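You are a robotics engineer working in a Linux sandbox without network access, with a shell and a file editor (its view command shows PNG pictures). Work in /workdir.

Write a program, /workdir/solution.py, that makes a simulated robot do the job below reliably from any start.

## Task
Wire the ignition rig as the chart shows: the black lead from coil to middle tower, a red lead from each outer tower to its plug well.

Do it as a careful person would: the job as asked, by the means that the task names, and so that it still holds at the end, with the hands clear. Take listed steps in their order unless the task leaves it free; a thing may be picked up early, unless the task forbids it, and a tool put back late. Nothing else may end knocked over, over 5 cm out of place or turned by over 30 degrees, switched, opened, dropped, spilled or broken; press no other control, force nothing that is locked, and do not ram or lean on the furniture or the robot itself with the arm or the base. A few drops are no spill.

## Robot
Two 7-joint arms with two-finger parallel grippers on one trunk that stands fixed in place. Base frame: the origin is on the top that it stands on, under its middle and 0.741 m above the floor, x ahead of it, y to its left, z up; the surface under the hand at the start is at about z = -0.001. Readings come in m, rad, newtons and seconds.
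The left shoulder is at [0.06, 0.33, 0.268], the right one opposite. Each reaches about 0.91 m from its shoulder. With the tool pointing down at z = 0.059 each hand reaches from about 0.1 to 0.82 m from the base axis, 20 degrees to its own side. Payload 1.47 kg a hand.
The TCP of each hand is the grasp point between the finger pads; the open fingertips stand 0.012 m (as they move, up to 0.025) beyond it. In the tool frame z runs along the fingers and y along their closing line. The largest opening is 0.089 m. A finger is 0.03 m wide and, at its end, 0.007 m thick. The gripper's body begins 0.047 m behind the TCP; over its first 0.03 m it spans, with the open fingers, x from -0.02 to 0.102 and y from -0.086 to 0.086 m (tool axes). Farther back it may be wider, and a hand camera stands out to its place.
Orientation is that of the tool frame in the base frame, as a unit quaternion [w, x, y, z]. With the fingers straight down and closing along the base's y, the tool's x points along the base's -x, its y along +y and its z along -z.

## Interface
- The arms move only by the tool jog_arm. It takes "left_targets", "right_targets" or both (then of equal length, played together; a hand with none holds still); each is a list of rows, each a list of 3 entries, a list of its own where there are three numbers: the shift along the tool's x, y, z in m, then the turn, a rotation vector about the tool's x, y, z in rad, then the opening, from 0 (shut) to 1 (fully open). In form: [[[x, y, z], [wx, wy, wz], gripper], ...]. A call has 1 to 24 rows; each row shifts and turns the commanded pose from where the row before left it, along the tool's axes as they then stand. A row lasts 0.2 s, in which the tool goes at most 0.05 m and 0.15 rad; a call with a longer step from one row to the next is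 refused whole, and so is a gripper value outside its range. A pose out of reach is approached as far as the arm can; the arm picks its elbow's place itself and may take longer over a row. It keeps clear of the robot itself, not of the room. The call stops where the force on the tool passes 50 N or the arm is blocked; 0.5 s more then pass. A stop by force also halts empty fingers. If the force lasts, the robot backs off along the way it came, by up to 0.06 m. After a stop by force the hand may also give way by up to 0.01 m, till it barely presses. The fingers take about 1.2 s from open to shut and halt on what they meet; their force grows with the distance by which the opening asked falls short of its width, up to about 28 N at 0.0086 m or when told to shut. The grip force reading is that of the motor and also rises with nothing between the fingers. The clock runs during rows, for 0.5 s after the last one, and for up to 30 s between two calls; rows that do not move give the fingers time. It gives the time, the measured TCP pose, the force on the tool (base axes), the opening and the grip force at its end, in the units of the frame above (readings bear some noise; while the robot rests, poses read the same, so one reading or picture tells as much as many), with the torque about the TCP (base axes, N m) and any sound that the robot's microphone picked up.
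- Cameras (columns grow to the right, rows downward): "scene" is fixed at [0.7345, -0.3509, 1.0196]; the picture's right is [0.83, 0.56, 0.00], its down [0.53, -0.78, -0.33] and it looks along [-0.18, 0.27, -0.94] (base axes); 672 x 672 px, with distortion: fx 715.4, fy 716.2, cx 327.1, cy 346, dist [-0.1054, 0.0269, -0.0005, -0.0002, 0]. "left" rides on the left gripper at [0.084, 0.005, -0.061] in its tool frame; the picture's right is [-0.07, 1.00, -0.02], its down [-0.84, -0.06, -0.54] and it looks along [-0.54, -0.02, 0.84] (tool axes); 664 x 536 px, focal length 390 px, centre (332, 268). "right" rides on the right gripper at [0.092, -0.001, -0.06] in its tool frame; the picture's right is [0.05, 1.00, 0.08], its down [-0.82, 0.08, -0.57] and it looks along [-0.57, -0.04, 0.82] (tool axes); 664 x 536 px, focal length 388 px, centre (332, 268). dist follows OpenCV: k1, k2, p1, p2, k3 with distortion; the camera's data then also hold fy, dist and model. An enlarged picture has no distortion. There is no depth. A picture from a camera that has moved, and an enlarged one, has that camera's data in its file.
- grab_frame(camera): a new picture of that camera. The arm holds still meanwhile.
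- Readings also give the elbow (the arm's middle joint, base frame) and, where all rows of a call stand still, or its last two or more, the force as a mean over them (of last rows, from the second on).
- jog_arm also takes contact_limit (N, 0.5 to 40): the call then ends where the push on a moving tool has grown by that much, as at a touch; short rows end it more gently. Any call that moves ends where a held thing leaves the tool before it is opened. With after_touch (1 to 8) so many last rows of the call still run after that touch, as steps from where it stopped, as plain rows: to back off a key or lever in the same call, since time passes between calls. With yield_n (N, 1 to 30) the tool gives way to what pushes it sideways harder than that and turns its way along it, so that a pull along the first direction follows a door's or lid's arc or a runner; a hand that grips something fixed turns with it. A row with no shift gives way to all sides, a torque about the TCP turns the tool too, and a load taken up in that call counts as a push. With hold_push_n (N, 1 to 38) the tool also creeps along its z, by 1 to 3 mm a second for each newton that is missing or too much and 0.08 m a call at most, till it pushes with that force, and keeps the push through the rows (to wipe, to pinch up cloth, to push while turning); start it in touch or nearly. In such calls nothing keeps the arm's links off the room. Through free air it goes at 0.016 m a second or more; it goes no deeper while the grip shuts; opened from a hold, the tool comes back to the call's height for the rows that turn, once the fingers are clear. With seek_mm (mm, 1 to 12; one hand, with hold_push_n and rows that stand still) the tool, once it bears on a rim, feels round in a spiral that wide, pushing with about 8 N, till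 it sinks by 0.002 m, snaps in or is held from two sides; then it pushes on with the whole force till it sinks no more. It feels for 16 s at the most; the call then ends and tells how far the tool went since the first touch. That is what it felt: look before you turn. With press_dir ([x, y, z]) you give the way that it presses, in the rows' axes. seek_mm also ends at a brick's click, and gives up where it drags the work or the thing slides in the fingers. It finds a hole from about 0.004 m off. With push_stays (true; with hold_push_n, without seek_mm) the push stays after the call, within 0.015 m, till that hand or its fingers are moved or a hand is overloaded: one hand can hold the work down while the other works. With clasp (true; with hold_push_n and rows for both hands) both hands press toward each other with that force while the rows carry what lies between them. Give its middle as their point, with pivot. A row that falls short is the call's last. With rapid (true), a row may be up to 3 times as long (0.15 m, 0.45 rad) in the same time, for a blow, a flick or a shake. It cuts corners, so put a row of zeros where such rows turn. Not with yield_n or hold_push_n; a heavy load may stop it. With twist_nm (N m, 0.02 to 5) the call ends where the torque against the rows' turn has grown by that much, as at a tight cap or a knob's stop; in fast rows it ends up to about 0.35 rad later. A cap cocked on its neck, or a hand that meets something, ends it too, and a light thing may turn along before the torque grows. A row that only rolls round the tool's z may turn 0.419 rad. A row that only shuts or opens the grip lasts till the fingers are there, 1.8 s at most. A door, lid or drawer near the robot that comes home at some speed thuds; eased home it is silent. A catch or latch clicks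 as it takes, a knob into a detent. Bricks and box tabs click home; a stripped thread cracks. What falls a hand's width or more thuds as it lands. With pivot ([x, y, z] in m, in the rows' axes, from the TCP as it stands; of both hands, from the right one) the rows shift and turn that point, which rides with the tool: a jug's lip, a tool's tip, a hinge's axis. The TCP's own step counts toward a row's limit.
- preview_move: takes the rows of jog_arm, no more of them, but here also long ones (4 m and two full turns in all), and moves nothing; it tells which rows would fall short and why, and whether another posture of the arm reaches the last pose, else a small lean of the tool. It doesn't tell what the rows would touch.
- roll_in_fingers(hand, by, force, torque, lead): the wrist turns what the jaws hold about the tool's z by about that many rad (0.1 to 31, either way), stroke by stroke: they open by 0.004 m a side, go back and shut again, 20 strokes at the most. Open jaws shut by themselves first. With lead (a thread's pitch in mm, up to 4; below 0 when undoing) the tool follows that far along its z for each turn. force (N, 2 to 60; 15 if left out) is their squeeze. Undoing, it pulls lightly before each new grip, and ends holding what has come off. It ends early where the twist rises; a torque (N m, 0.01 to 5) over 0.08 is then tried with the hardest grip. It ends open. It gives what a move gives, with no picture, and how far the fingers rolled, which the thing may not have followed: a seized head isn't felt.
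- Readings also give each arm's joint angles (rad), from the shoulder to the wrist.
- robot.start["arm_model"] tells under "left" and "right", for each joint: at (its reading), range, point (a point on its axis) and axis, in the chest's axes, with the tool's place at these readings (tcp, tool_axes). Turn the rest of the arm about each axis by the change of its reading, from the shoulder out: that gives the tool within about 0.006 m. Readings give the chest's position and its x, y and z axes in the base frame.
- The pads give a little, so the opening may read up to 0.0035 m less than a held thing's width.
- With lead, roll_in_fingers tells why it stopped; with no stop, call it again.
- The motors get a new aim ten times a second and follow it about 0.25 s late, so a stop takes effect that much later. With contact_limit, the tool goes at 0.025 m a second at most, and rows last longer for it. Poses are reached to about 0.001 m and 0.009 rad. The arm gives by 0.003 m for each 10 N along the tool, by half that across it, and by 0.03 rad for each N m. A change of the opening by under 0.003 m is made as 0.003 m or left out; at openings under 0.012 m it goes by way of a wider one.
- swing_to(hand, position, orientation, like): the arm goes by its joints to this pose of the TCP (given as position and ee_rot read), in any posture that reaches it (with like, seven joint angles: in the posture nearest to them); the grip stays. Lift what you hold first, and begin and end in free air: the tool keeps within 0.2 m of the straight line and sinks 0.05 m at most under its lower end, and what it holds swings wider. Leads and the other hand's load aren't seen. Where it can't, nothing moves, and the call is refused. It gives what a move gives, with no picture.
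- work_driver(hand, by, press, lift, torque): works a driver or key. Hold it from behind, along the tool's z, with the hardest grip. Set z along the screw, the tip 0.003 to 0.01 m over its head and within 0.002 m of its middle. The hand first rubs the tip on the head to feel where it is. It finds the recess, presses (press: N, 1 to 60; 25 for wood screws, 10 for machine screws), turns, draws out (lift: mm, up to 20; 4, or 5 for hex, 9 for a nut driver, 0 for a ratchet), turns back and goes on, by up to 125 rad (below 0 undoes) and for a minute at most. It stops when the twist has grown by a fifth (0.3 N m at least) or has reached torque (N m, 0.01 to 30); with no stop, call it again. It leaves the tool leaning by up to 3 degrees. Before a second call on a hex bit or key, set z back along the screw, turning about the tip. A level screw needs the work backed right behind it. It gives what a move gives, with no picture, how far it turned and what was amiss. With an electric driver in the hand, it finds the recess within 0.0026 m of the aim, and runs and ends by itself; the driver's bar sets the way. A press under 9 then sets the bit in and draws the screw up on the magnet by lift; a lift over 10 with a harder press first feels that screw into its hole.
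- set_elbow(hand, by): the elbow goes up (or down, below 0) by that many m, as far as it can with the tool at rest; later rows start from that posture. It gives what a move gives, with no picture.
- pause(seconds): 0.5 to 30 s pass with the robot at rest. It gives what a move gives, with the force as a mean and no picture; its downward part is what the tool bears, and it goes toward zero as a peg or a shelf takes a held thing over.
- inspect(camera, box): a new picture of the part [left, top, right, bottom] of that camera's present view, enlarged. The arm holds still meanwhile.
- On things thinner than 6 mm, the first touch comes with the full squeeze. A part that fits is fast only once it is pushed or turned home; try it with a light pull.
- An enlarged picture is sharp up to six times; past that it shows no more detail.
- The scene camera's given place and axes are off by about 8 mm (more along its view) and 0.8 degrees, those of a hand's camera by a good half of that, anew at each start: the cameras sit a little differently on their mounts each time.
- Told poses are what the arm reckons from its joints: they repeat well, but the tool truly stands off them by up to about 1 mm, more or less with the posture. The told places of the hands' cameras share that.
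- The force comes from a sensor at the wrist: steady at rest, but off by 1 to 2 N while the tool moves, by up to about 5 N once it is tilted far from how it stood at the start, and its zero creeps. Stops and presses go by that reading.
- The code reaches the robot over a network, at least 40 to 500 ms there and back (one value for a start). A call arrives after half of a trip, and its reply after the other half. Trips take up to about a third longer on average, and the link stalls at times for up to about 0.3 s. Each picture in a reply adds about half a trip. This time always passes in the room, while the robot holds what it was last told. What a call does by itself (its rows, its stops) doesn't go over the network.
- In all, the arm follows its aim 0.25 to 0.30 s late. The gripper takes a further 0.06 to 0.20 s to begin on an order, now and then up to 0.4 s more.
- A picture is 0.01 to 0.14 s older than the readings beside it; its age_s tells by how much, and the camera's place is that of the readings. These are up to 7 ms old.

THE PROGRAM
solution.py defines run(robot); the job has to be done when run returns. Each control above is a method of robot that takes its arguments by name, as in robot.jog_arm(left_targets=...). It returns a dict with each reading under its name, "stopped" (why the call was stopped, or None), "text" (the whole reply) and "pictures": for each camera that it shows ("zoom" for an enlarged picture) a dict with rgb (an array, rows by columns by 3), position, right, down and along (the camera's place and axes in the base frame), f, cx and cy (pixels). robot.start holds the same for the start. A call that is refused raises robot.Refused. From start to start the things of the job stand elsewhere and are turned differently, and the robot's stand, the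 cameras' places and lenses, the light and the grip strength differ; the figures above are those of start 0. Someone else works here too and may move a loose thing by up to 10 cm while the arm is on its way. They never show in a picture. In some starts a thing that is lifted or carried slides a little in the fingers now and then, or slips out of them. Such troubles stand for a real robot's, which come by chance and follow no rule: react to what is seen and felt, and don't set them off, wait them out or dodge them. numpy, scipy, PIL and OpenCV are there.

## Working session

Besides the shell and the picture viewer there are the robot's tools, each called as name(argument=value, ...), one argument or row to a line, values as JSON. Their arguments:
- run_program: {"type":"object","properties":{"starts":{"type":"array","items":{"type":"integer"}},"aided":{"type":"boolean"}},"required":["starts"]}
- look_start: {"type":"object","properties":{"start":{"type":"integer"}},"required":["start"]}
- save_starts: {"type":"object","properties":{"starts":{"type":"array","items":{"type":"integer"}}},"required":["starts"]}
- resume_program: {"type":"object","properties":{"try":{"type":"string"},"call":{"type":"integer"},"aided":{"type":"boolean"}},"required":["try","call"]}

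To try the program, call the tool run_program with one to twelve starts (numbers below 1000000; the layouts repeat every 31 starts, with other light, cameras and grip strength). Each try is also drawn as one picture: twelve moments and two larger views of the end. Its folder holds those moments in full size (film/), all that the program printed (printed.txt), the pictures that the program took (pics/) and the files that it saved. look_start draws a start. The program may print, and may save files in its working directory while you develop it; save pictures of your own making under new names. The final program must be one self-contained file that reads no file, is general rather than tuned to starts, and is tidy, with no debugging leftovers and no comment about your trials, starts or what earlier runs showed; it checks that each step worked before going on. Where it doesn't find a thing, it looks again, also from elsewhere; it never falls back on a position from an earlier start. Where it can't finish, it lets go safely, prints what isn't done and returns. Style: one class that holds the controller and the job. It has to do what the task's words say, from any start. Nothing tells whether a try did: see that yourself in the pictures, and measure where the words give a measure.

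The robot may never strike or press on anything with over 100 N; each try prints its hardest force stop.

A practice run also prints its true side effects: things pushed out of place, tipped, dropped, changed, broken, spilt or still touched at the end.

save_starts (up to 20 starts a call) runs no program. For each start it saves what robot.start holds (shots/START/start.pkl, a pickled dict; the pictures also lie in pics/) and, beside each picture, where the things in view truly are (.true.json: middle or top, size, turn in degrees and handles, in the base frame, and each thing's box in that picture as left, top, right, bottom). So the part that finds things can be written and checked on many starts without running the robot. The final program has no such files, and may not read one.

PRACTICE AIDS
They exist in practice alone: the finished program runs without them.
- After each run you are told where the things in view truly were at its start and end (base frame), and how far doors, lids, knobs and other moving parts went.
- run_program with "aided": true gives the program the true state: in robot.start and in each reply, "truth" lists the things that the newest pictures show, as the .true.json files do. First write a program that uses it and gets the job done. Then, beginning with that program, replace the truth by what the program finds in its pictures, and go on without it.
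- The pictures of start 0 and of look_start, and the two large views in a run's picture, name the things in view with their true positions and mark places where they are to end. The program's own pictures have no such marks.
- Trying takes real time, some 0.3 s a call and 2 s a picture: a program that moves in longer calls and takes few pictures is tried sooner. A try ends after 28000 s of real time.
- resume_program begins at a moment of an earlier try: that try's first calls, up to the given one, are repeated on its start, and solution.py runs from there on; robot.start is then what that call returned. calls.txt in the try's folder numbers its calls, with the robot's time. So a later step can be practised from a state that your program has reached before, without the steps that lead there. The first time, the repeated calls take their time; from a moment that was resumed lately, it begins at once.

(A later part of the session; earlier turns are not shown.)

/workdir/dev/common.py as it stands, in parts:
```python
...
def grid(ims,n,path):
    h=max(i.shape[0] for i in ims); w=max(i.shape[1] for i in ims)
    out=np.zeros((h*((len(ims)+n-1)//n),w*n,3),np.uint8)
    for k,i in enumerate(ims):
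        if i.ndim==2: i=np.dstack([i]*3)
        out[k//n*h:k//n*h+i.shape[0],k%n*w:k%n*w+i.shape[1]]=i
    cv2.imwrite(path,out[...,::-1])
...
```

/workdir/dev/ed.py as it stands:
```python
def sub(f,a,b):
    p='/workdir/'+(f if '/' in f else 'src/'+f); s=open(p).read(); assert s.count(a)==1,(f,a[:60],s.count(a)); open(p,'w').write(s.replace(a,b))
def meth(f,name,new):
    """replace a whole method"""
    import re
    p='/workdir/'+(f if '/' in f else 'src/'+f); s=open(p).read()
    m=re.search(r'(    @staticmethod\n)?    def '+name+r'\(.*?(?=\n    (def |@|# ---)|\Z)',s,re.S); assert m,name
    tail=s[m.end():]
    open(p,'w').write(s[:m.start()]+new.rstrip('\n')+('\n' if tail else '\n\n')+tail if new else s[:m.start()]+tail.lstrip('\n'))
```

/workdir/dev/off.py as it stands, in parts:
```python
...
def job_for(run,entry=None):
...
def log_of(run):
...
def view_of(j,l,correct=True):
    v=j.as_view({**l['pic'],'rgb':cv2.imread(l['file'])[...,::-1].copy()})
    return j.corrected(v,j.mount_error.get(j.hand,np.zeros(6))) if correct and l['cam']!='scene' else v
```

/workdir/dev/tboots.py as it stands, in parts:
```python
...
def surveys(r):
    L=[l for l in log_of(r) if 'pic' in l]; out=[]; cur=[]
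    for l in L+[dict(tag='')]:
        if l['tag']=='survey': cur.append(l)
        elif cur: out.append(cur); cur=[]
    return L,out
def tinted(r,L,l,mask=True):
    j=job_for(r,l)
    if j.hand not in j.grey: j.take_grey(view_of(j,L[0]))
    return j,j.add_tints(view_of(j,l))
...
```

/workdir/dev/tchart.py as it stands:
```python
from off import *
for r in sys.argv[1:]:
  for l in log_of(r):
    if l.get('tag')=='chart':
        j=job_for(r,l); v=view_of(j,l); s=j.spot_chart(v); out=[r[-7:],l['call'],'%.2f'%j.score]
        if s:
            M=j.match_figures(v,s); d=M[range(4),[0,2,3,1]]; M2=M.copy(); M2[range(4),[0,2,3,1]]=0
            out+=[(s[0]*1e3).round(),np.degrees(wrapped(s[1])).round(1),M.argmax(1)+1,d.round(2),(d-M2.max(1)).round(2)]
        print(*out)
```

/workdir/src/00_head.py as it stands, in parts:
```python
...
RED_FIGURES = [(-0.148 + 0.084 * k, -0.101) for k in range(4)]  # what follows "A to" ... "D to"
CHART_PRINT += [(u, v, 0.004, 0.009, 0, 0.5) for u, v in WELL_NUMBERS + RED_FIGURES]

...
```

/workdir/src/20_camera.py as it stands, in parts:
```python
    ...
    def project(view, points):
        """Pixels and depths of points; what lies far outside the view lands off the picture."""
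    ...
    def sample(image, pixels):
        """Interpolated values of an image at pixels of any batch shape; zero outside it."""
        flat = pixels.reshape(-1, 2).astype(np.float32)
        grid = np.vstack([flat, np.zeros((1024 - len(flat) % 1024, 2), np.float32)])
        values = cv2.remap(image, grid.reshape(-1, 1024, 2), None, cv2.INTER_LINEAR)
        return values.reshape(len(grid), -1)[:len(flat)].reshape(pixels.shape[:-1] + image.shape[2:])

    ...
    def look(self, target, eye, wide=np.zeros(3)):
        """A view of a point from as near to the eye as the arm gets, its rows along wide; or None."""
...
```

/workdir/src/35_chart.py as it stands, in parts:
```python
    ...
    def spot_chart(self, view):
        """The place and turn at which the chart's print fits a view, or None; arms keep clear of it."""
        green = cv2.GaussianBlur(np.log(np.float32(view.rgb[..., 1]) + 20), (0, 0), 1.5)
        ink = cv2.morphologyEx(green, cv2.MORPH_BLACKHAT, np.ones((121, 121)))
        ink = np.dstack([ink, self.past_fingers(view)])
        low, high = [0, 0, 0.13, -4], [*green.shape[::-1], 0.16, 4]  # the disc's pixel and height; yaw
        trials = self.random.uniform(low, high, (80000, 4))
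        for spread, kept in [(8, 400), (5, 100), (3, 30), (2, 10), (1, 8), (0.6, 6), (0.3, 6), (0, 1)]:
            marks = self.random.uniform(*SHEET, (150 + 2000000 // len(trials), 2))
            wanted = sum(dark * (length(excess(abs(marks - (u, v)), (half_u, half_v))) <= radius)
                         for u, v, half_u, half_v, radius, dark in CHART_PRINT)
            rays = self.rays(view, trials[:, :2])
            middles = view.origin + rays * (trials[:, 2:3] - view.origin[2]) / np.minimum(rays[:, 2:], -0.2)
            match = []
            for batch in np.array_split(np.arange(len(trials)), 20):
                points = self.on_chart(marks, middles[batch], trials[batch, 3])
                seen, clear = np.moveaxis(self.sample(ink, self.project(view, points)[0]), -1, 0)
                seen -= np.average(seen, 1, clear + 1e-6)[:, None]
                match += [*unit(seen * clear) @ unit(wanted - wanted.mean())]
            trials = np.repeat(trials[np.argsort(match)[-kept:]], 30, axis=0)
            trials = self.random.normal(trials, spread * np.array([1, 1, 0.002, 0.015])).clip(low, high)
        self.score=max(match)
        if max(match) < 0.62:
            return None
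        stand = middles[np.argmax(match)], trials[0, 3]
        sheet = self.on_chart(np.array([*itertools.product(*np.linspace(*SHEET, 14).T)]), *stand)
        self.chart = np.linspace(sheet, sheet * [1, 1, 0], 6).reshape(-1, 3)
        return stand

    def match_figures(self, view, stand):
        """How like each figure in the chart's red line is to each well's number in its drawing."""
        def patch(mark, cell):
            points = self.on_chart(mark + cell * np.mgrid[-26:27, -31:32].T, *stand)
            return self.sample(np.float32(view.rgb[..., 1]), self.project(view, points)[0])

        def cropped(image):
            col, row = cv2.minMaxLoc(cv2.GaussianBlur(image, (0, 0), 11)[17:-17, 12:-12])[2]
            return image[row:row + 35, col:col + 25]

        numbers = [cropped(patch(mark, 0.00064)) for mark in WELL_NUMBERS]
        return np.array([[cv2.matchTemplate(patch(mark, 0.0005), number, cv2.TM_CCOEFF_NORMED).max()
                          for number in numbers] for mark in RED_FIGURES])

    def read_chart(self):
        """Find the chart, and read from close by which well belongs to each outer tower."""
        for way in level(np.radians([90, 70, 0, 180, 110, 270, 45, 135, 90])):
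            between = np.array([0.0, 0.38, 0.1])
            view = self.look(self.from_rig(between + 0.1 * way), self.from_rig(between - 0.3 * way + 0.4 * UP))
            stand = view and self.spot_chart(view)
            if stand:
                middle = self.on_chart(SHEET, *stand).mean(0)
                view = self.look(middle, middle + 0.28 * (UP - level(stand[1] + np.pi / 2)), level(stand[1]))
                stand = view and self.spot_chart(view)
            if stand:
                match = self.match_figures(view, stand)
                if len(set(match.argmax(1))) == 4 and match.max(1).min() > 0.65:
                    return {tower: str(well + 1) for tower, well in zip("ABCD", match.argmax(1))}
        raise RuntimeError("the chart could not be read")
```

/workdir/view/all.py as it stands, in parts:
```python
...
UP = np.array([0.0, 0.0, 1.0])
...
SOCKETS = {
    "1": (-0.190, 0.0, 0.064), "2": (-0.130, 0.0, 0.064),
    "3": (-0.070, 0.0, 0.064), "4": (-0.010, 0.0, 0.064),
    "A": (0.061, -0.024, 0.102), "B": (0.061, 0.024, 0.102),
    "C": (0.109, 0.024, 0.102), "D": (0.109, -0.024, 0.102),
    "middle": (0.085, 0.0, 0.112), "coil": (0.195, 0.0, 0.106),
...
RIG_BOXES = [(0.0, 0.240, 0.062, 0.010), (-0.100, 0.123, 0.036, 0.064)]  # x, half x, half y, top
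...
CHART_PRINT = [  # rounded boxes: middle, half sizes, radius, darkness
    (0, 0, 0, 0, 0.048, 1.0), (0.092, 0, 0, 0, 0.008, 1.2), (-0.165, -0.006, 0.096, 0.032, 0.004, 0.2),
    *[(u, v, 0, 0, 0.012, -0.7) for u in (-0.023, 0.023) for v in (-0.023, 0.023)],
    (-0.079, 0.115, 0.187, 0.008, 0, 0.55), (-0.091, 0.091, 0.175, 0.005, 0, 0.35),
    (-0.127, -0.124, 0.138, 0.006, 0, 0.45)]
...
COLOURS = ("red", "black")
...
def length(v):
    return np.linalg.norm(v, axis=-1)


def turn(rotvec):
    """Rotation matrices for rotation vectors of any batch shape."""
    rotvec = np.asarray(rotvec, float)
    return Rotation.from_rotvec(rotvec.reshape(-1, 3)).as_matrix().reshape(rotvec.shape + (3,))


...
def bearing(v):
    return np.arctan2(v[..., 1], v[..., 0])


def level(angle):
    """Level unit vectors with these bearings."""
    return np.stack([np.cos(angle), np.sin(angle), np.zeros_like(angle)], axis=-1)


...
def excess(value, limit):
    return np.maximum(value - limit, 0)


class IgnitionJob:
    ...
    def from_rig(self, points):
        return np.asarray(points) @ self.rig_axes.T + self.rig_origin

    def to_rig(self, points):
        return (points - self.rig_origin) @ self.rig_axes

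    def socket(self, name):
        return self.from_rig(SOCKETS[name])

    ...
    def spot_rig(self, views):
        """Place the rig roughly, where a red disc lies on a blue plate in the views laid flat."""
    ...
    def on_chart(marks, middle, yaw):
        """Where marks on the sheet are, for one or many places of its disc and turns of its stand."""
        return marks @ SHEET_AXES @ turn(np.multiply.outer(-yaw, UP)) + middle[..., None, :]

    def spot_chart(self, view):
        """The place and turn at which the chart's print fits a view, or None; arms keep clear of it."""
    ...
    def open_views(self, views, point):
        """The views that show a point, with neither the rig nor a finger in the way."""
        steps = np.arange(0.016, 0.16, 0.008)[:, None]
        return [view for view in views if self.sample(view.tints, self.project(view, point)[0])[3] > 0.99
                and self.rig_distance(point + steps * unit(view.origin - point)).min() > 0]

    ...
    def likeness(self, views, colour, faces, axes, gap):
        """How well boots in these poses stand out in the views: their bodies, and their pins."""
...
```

```bash
cd /workdir/dev && OMP_NUM_THREADS=1 python - <<'EOF'
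from off import *
ims=[]
for r,c in (('015_start2',10),('015_start12',10),('015_start0',16),('015_start26',13)):
    l=[l for l in log_of(r) if l['call']==c][0]; j=job_for(r,l); v=view_of(j,l); s=j.spot_chart(v)
    marks=np.dstack(np.meshgrid(np.arange(-.3,.15,.0006),np.arange(.15,-.18,-.0006)))
    im=j.sample(v.rgb,j.project(v,j.on_chart(marks,*s))[0]).copy()
    w=sum(dark*(length(excess(abs(marks-(u,vv)),(hu,hv)))<=rad) for u,vv,hu,hv,rad,dark in CHART_PRINT)
    im[cv2.morphologyEx(np.float32(w),cv2.MORPH_GRADIENT,np.ones((2,2)))>0]=(0,200,0); ims.append(im)
common.grid(ims,2,'/workdir/view/m.png')
EOF
```

```text
(no output)
```

View /workdir/view/m.png

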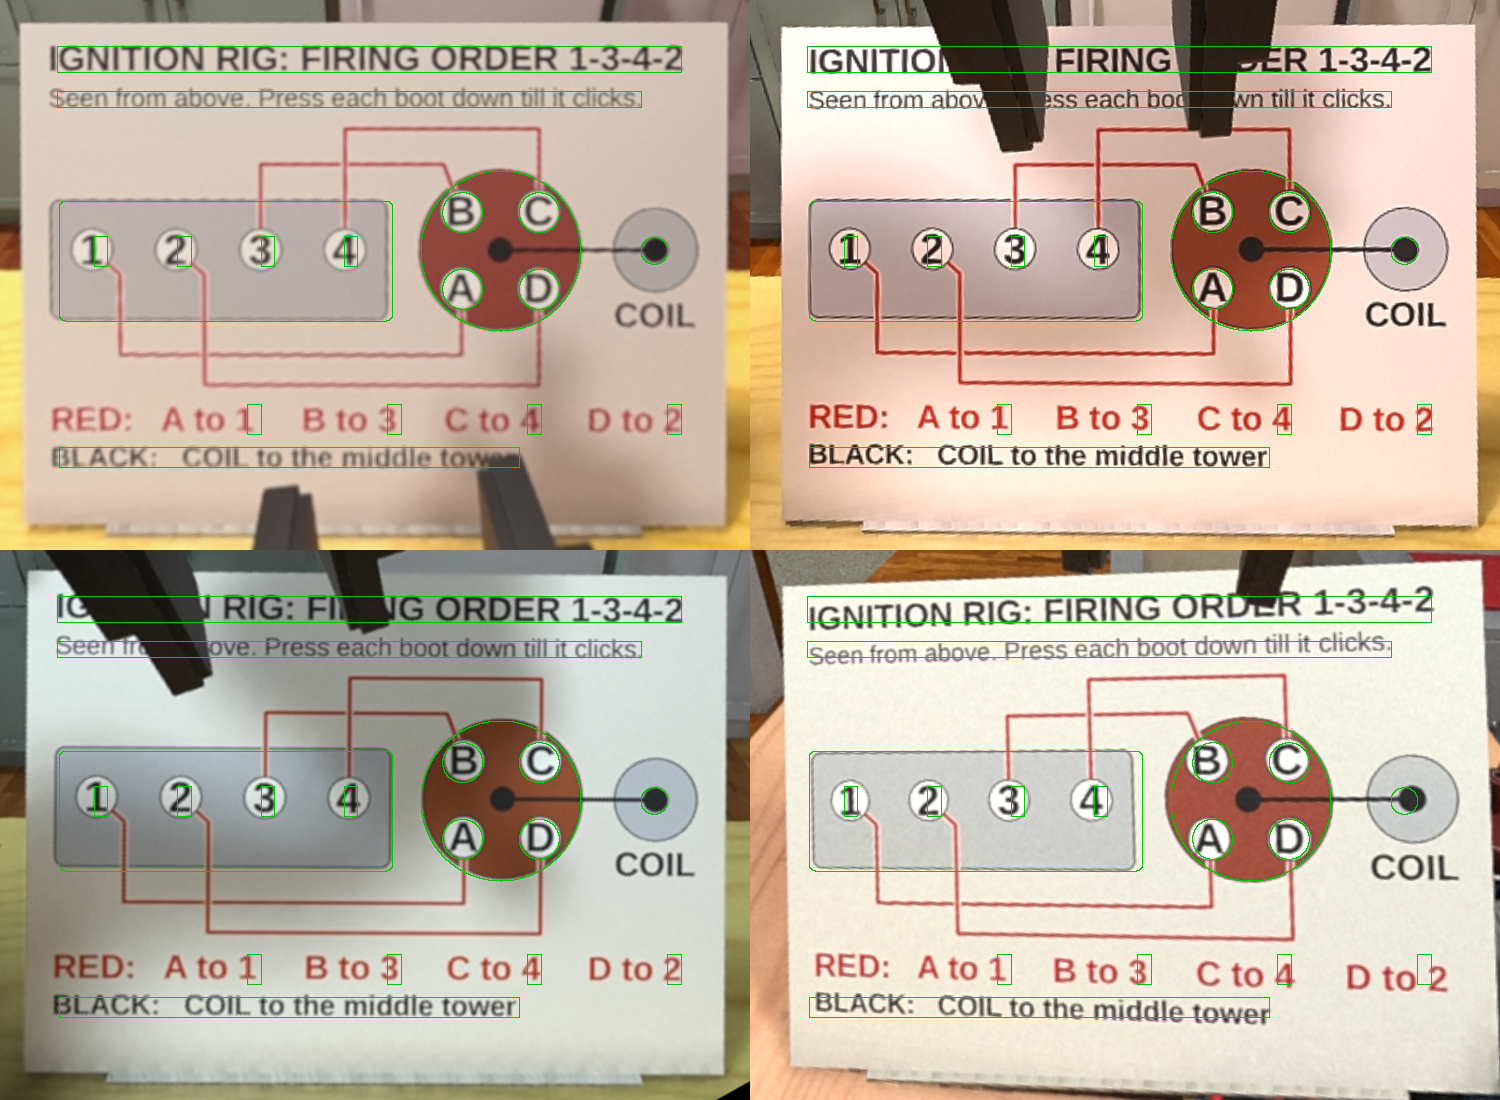

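```bash
cd /workdir && cat > /tmp/e6.py <<'EOF'
import sys,re; sys.path.insert(0,'/workdir/dev')
from ed import *
s=open('/workdir/src/00_head.py').read()
a=s.index('SHEET = '); b=s.index('CHART_PRINT +=')
s=s[:a]+'''SHEET = np.array([(-0.286, -0.162), (0.134, 0.135)])  # two opposite corners
CHART_PRINT = [  # rounded boxes: middle, half sizes, radius, darkness
    (0, 0, 0, 0, 0.048, 1.0), (0.092, 0, 0, 0, 0.008, 1.2), (-0.167, -0.006, 0.097, 0.032, 0.004, 0.2),
    *[(u, v, 0, 0, 0.012, -0.7) for u in (-0.023, 0.023) for v in (-0.023, 0.023)],
    (-0.080, 0.114, 0.188, 0.008, 0, 0.55), (-0.092, 0.090, 0.176, 0.005, 0, 0.35),
    (-0.129, -0.123, 0.138, 0.006, 0, 0.45)]
WELL_NUMBERS = [(-0.2436 + 0.0504 * k, 0.0) for k in range(4)]  # 1 to 4 in the drawing
RED_FIGURES = [(-0.1524 + 0.085 * k, -0.101) for k in range(4)]  # what follows "A to" ... "D to"
'''+s[b:]
open('/workdir/src/00_head.py','w').write(s)
meth('35_chart.py','match_figures','''    def match_figures(self, view, stand):
        """How like each figure in the chart's red line is to each well's number in its drawing."""
        def patch(mark, cell):
            points = self.on_chart(mark + cell * np.mgrid[-36:37, -34:35].T, *stand)
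            return self.sample(np.float32(view.rgb[..., 1]), self.project(view, points)[0])

        def cropped(image):
            ink = cv2.GaussianBlur(excess(0.7 * np.median(image), image), (0, 0), 10)
            col, row = cv2.minMaxLoc(ink[17:-17, 12:-12])[3]
            return image[row:row + 35, col:col + 25]

        numbers = [cropped(patch(mark, 0.00062)) for mark in WELL_NUMBERS]
        return np.array([[cv2.matchTemplate(patch(mark, 0.0005), number, cv2.TM_CCOEFF_NORMED).max()
                          for number in numbers] for mark in RED_FIGURES])
''')
EOF
python /tmp/e6.py; cd dev; export OMP_NUM_THREADS=1; (python tchart.py 015_start0 015_start2 015_start12 > /tmp/a.txt 2>&1 & python tchart.py 015_start26 > /tmp/b.txt 2>&1; wait); cat /tmp/a.txt /tmp/b.txt
```

```text
_start0 7 0.53
_start0 10 0.65 [539. 339. 145.] 5.5 [1 3 4 1] [0.73 0.85 0.86 0.5 ] [ 0.07  0.16  0.12 -0.1 ]
_start0 13 0.80 [549. 344. 154.] 5.9 [1 1 1 1] [1.   0.85 0.8  1.  ] [ 0.   -0.15 -0.2   0.  ]
_start0 16 0.72 [539. 338. 147.] 5.8 [1 3 4 2] [0.84 0.92 0.93 0.91] [0.24 0.27 0.41 0.22]
_start0 19 0.80 [544. 333. 146.] 5.4 [1 3 4 1] [0.92 0.93 0.93 0.26] [ 0.28  0.23  0.36 -0.04]
_start0 22 0.67 [538. 338. 147.] 5.7 [1 3 4 2] [0.83 0.92 0.93 0.89] [0.21 0.29 0.42 0.22]
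_start0 25 0.57
_start0 28 0.56
_start0 31 0.65 [539. 343. 145.] 5.5 [1 3 4 2] [0.92 0.87 0.9  0.75] [0.31 0.21 0.32 0.14]
_start0 34 0.82 [543. 333. 144.] 5.6 [1 3 4 2] [0.86 0.86 0.93 0.86] [0.22 0.17 0.43 0.19]
_start0 37 0.68 [538. 338. 147.] 5.7 [1 3 4 2] [0.81 0.91 0.93 0.9 ] [0.2  0.29 0.45 0.24]
_start0 40 0.65 [539. 339. 146.] 5.6 [1 3 4 2] [0.92 0.88 0.88 0.81] [0.27 0.21 0.35 0.21]
_start2 7 0.78 [ 408. -331.  144.] 174.6 [1 3 4 2] [0.82 0.78 0.88 0.75] [0.12 0.16 0.33 0.22]
_start2 10 0.80 [ 416. -330.  149.] 174.7 [1 3 4 2] [0.91 0.88 0.91 0.9 ] [0.25 0.16 0.28 0.26]
start12 7 0.81 [620. 185. 142.] -6.4 [1 3 4 2] [0.85 0.9  0.9  0.86] [0.29 0.28 0.44 0.21]
start12 10 0.73 [634. 189. 148.] -6.1 [1 3 4 2] [0.84 0.89 0.91 0.87] [0.28 0.28 0.43 0.22]
start12 13 0.74 [635. 187. 144.] -6.2 [1 3 4 2] [0.91 0.9  0.87 0.9 ] [0.34 0.21 0.35 0.27]
start12 16 0.77 [622. 190. 144.] -6.4 [1 1 1 1] [1.   1.   0.74 1.  ] [ 0.    0.   -0.26  0.  ]
start12 19 0.75 [634. 190. 147.] -6.0 [1 3 4 2] [0.88 0.91 0.92 0.89] [0.31 0.3  0.43 0.22]
start12 22 0.73 [631. 197. 150.] -6.5 [1 3 4 2] [0.88 0.9  0.9  0.92] [0.32 0.27 0.38 0.23]
start12 25 0.75 [634. 190. 147.] -6.2 [1 3 4 2] [0.85 0.9  0.9  0.89] [0.29 0.25 0.4  0.25]
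start12 28 0.67 [637. 192. 148.] -6.2 [3 3 4 1] [0.5  0.86 0.92 0.36] [-0.06  0.27  0.39 -0.32]
start12 31 0.43
start12 34 0.73 [623. 187. 142.] -6.4 [1 1 1 1] [1.   0.91 0.9  1.  ] [ 0.   -0.09 -0.1   0.  ]
start12 37 0.77 [622. 193. 148.] -6.1 [1 3 4 2] [0.87 0.92 0.9  0.85] [0.3  0.32 0.42 0.15]
start26 7 0.50
start26 10 0.76 [523. -85. 159.] -85.0 [1 3 4 4] [0.75 0.81 0.91 0.21] [ 0.17  0.17  0.48 -0.  ]
start26 13 0.72 [533. -90. 146.] -83.2 [1 3 4 2] [0.89 0.9  0.92 0.86] [0.27 0.23 0.39 0.28]
start26 16 0.79 [526. -89. 152.] -83.4 [1 3 4 2] [0.89 0.87 0.92 0.84] [0.27 0.25 0.4  0.27]
start26 19 0.71 [529. -89. 150.] -83.0 [1 3 4 2] [0.89 0.9  0.92 0.83] [0.3  0.27 0.39 0.23]
start26 22 0.75 [522. -94. 142.] -88.9 [1 4 4 4] [0.71 0.64 0.82 0.43] [ 0.11 -0.07  0.21 -0.24]
start26 25 0.68 [531. -91. 147.] -83.3 [1 3 4 2] [0.89 0.91 0.92 0.85] [0.29 0.23 0.36 0.27]
start26 28 0.73 [520. -86. 136.] -89.2 [4 1 1 1] [0.65 0.61 0.68 0.28] [-0.04 -0.14 -0.06 -0.52]
start26 31 0.68 [531. -91. 147.] -83.5 [1 3 4 2] [0.9  0.91 0.92 0.83] [0.29 0.25 0.37 0.23]
start26 34 0.72 [532. -91. 149.] -86.1 [1 3 4 4] [0.79 0.81 0.86 0.45] [ 0.11  0.02  0.2  -0.18]
start26 37 0.74 [527. -85. 150.] -84.3 [1 3 4 1] [0.86 0.88 0.94 0.27] [ 0.25  0.23  0.4  -0.01]
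start26 40 0.71 [531. -90. 148.] -82.7 [1 3 4 2] [0.88 0.91 0.93 0.85] [0.31 0.23 0.41 0.27]
start26 43 0.51
start26 46 0.77 [524. -88. 142.] -88.1 [4 3 4 1] [0.6  0.76 0.89 0.27] [-0.01  0.16  0.3  -0.19]
start26 49 0.68 [531. -90. 148.] -82.8 [1 3 4 2] [0.88 0.9  0.92 0.82] [0.25 0.27 0.38 0.27]
```

```bash
cd /workdir && cat > /tmp/e7.py <<'EOF'
import sys,re; sys.path.insert(0,'/workdir/dev')
from ed import *
sub('35_chart.py','''        self.score=max(match)
        if max(match) < 0.62:''','''        if max(match) < 0.56:''')
meth('35_chart.py','read_chart','''    def read_chart(self):
        """Find the chart, and read from close by which well belongs to each outer tower."""
        around = self.from_rig((0.0, 0.38, 0.1))
        for yaw in np.radians([0, -90, 90, -20, 20, 180, -45, 45, 0]) + bearing(self.rig_axes[:, 0]):
            ahead = level(yaw + np.pi / 2)
            view = self.look(around + 0.15 * ahead, around - 0.3 * ahead + 0.4 * UP, level(yaw))
            stand = view and self.spot_chart(view)
            if stand:
                middle = self.on_chart(np.array(WELL_NUMBERS + RED_FIGURES), *stand)[2:].mean(0)
                view = self.look(middle, middle + 0.32 * (UP - level(stand[1] + np.pi / 2)), level(stand[1]))
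                stand = view and self.spot_chart(view)
            if stand:
                match = self.match_figures(view, stand)
                if len(set(match.argmax(1))) == 4 and match.max(1).min() > 0.6:
                    return {tower: str(well + 1) for tower, well in zip("ABCD", match.argmax(1))}
        raise RuntimeError("the chart could not be read")
''')
EOF
python /tmp/e7.py; cat > dev/tseat.py <<'EOF'
from tboots import *
R={}
for r in sys.argv[1:]:
    L,SS=surveys(r)
    for ls in SS:
        js,vs=zip(*[tinted(r,L,l) for l in ls[:4]]); j=js[-1]
        for n in SOCKETS:
            c='red' if len(n)==1 else 'black'; s=j.socket(n)
            V=j.open_views(vs,s+.03*UP)
            b=j.likeness(V,c,s[None],-UP[None],.002)[0,0] if V else np.nan
            pts=s+np.linspace(.012,.04,8)[:,None]*UP
            t=[np.median(j.sample(v.tints,j.project(v,pts)[0])[:,COLOURS.index(c)]) for v in V]
            R.setdefault((n,n in j.plugged),[]).append((b,min(t) if t else np.nan,len(V)))
for k in sorted(R):
    A=np.array(R[k]); print(k,len(A),'body',np.nanpercentile(A[:,0],[0,50,100]),'tint',np.nanpercentile(A[:,1],[0,50,100]),A[:,2].min())
EOF
cd dev; OMP_NUM_THREADS=1 python tseat.py 014_start{0,1,2,3,9,12}
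```

```text
('1', False) 39 body [-0.04  -0.     0.019] tint [0. 0. 0.] 2.0
('1', True) 25 body [0.554 0.711 0.819] tint [0.702 0.976 1.186] 2.0
('2', False) 26 body [-0.007  0.     0.024] tint [0. 0. 0.] 2.0
('2', True) 38 body [0.425 0.677 0.794] tint [0.655 1.028 1.147] 2.0
('3', False) 51 body [-0.031 -0.002  0.042] tint [0.    0.    0.044] 3.0
('3', True) 13 body [0.471 0.67  0.75 ] tint [0.571 1.01  1.154] 3.0
('4', False) 64 body [-0.18   0.002  0.044] tint [0.   0.   0.05] 3.0
('A', False) 32 body [-0.096  0.012  0.14 ] tint [0.    0.005 0.153] 1.0
('A', True) 32 body [-0.022  0.497  0.775] tint [0.052 1.108 1.38 ] 1.0
('B', False) 45 body [-0.056  0.026  0.084] tint [0.042 0.24  0.389] 2.0
('B', True) 19 body [0.25  0.618 0.677] tint [0.72  1.066 1.337] 2.0
('C', False) 58 body [-0.159  0.017  0.096] tint [0.    0.    0.078] 2.0
('C', True) 6 body [0.292 0.565 0.722] tint [0.521 1.074 1.18 ] 2.0
('D', False) 20 body [0.009 0.046 0.104] tint [0.    0.    0.095] 1.0
('D', True) 44 body [0.156 0.554 0.79 ] tint [0.01  0.784 1.295] 1.0
('coil', False) 11 body [-0.109  0.018  0.037] tint [0. 0. 0.] 3.0
('coil', True) 53 body [0.373 0.62  0.745] tint [0.    1.217 1.488] 3.0
('middle', False) 8 body [-0.015  0.     0.01 ] tint [0. 0. 0.] 2.0
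('middle', True) 56 body [0.256 0.667 0.861] tint [0.    1.29  1.609] 2.0
```

```bash
cd /workdir && cat > dev/tplate.py <<'EOF'
from tboots import *
import time
def fit_plate(self, views):
    _, half_x, half_y, top = RIG_BOXES[0]
    outward = np.repeat(level(np.arange(4) * np.pi / 2), 40, axis=0)
    rim = (outward + np.cross(UP, outward) * np.tile(np.linspace(-0.9, 0.9, 40), 4)[:, None]) * [half_x, half_y, 0]
    best = np.zeros(3)
    maps=[]
    for view in views:
        r, g, b = cv2.split(np.log(view.smooth + 10)); maps.append(MAP(r,g,b))
    for gap in (0.008, 0.004, 0.002, 0.001, 0.001):
        trials = self.random.normal(best, gap * np.array([0.5, 0.5, 2.5]), (300, 3))
        score = 0
        for view,blue in zip(views,maps):
            edge = rim + top * UP * (((self.to_rig(view.origin) - rim) * outward).sum(1, keepdims=True) < 0)
            inner, outer = (self.sample(blue, self.project(view, self.from_rig((edge + way * gap * outward) @ turn(-trials[:, 2:] * UP) + trials[:, None] * [1, 1, 0]))[0]) for way in (-1, 1))
            score += np.tanh((inner - outer) / 0.5).mean(1)
        best = trials[score.argmax()]
    return best,score.max()/len(views)
for r in sys.argv[1:]:
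    L,SS=surveys(r); E=[];E2=[]; R={}; Z=[]
    for ls in SS:
        js,vs=zip(*[tinted(r,L,l) for l in ls[:4]]); j=js[-1]
        for n in SOCKETS:
            c='red' if len(n)==1 else 'black'; s=j.socket(n)
            R.setdefault(n in j.plugged,[]).append((round(max(j.likeness([v],c,s[None],-UP[None],.002)[0,0] for v in vs),2),n))
        MAP=lambda r,g,b:b-r
        x,s=fit_plate(j,vs); E.append([*x*[1e3,1e3,200],s])
        MAP=lambda r,g,b:-np.exp(r)/160
        x,s=fit_plate(j,vs); E2.append([*x*[1e3,1e3,200],s])
        if len(E)%4==0:
            o,a=j.rig_origin.copy(),j.rig_axes; t=time.time(); j.spot_rig(vs); Z.append([*(j.rig_origin-o)[:2]*1e3,200*bearing(j.rig_axes[:,0]@a),time.time()-t])
    for e in (E,E2): e=np.array(e); print(r,e.mean(0),e.std(0),e[:,3].min())
    print(np.round(Z,1).tolist()); print('  free',[(float(a),b) for a,b in sorted(R[False])[-3:]],'plugged',[(float(a),b) for a,b in sorted(R[True])[:4]])
EOF
cd dev; OMP_NUM_THREADS=1 python tplate.py 014_start{0,1,2,3,9,12}
```

```text
014_start0 [ 0.103 -1.221 -0.285  0.123] [0.518 0.745 0.746 0.006] 0.11100897938013077
014_start0 [ 0.032 -0.076 -0.004  0.237] [0.235 0.24  0.222 0.009] 0.22165518999099731
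[[0.6, 0.7, -0.4, 0.6], [0.6, 0.7, -0.4, 0.6], [0.6, 0.7, -0.4, 0.6]]
  free [(0.14, '4'), (0.15, 'B'), (0.16, '4')] plugged [(0.16, 'D'), (0.4, 'D'), (0.45, 'D'), (0.51, 'D')]
014_start1 [ 0.112 -0.053  1.048  0.104] [0.41  0.968 1.205 0.008] 0.09202491492033005
014_start1 [0.072 1.083 0.407 0.209] [0.188 0.155 0.16  0.012] 0.19132032990455627
[[1.4, 4.6, -2.0, 0.6], [-3.6, 4.6, -2.0, 0.6]]
  free [(0.09, 'A'), (0.09, 'B'), (0.14, '4')] plugged [(0.48, 'D'), (0.52, 'D'), (0.54, 'D'), (0.61, 'B')]
014_start2 [-1.281 -2.845  0.729  0.106] [0.179 1.092 0.779 0.004] 0.09930479526519775
014_start2 [0.22  0.167 0.038 0.193] [0.131 0.247 0.191 0.006] 0.18363723158836365
[[-1.6, -0.9, 3.1, 0.6], [-1.6, -0.9, 3.1, 0.6]]
  free [(0.13, 'C'), (0.15, 'D'), (0.19, 'A')] plugged [(0.4, 'A'), (0.4, 'A'), (0.46, 'A'), (0.48, 'coil')]
014_start3 [-1.259 -1.459  0.047  0.121] [0.306 1.107 0.236 0.006] 0.10963896661996841
014_start3 [-0.645 -0.387  0.009  0.244] [0.251 0.215 0.204 0.012] 0.22640463709831238
[[0.8, 0.8, 3.4, 0.6], [0.8, 0.8, 3.4, 0.6]]
  free [(0.12, 'C'), (0.12, 'C'), (0.12, 'C')] plugged [(0.32, 'D'), (0.4, 'A'), (0.4, 'middle'), (0.43, 'A')]
014_start9 [-0.23  -1.426 -0.146  0.153] [0.207 1.272 0.158 0.007] 0.1412879228591919
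014_start9 [ 0.107 -0.448 -0.316  0.276] [0.222 0.221 0.144 0.008] 0.2567625939846039
[[1.0, -3.1, 4.0, 0.6], [1.0, -3.1, 4.0, 0.6], [1.0, -3.1, 4.0, 0.6]]
  free [(0.12, 'C'), (0.12, 'C'), (0.12, 'C')] plugged [(0.51, 'D'), (0.59, 'coil'), (0.61, 'coil'), (0.61, 'coil')]
014_start12 [ 0.551 -2.518  1.242  0.133] [0.475 1.545 1.283 0.019] 0.07897448539733887
014_start12 [0.736 0.385 0.027 0.249] [0.304 0.136 0.148 0.014] 0.22492238879203796
[[4.4, 0.4, 6.5, 0.6], [-0.3, 3.4, -0.5, 0.6]]
  free [(0.1, 'D'), (0.12, '3'), (0.12, '3')] plugged [(0.0, 'A'), (0.25, 'A'), (0.25, 'A'), (0.25, 'B')]
```

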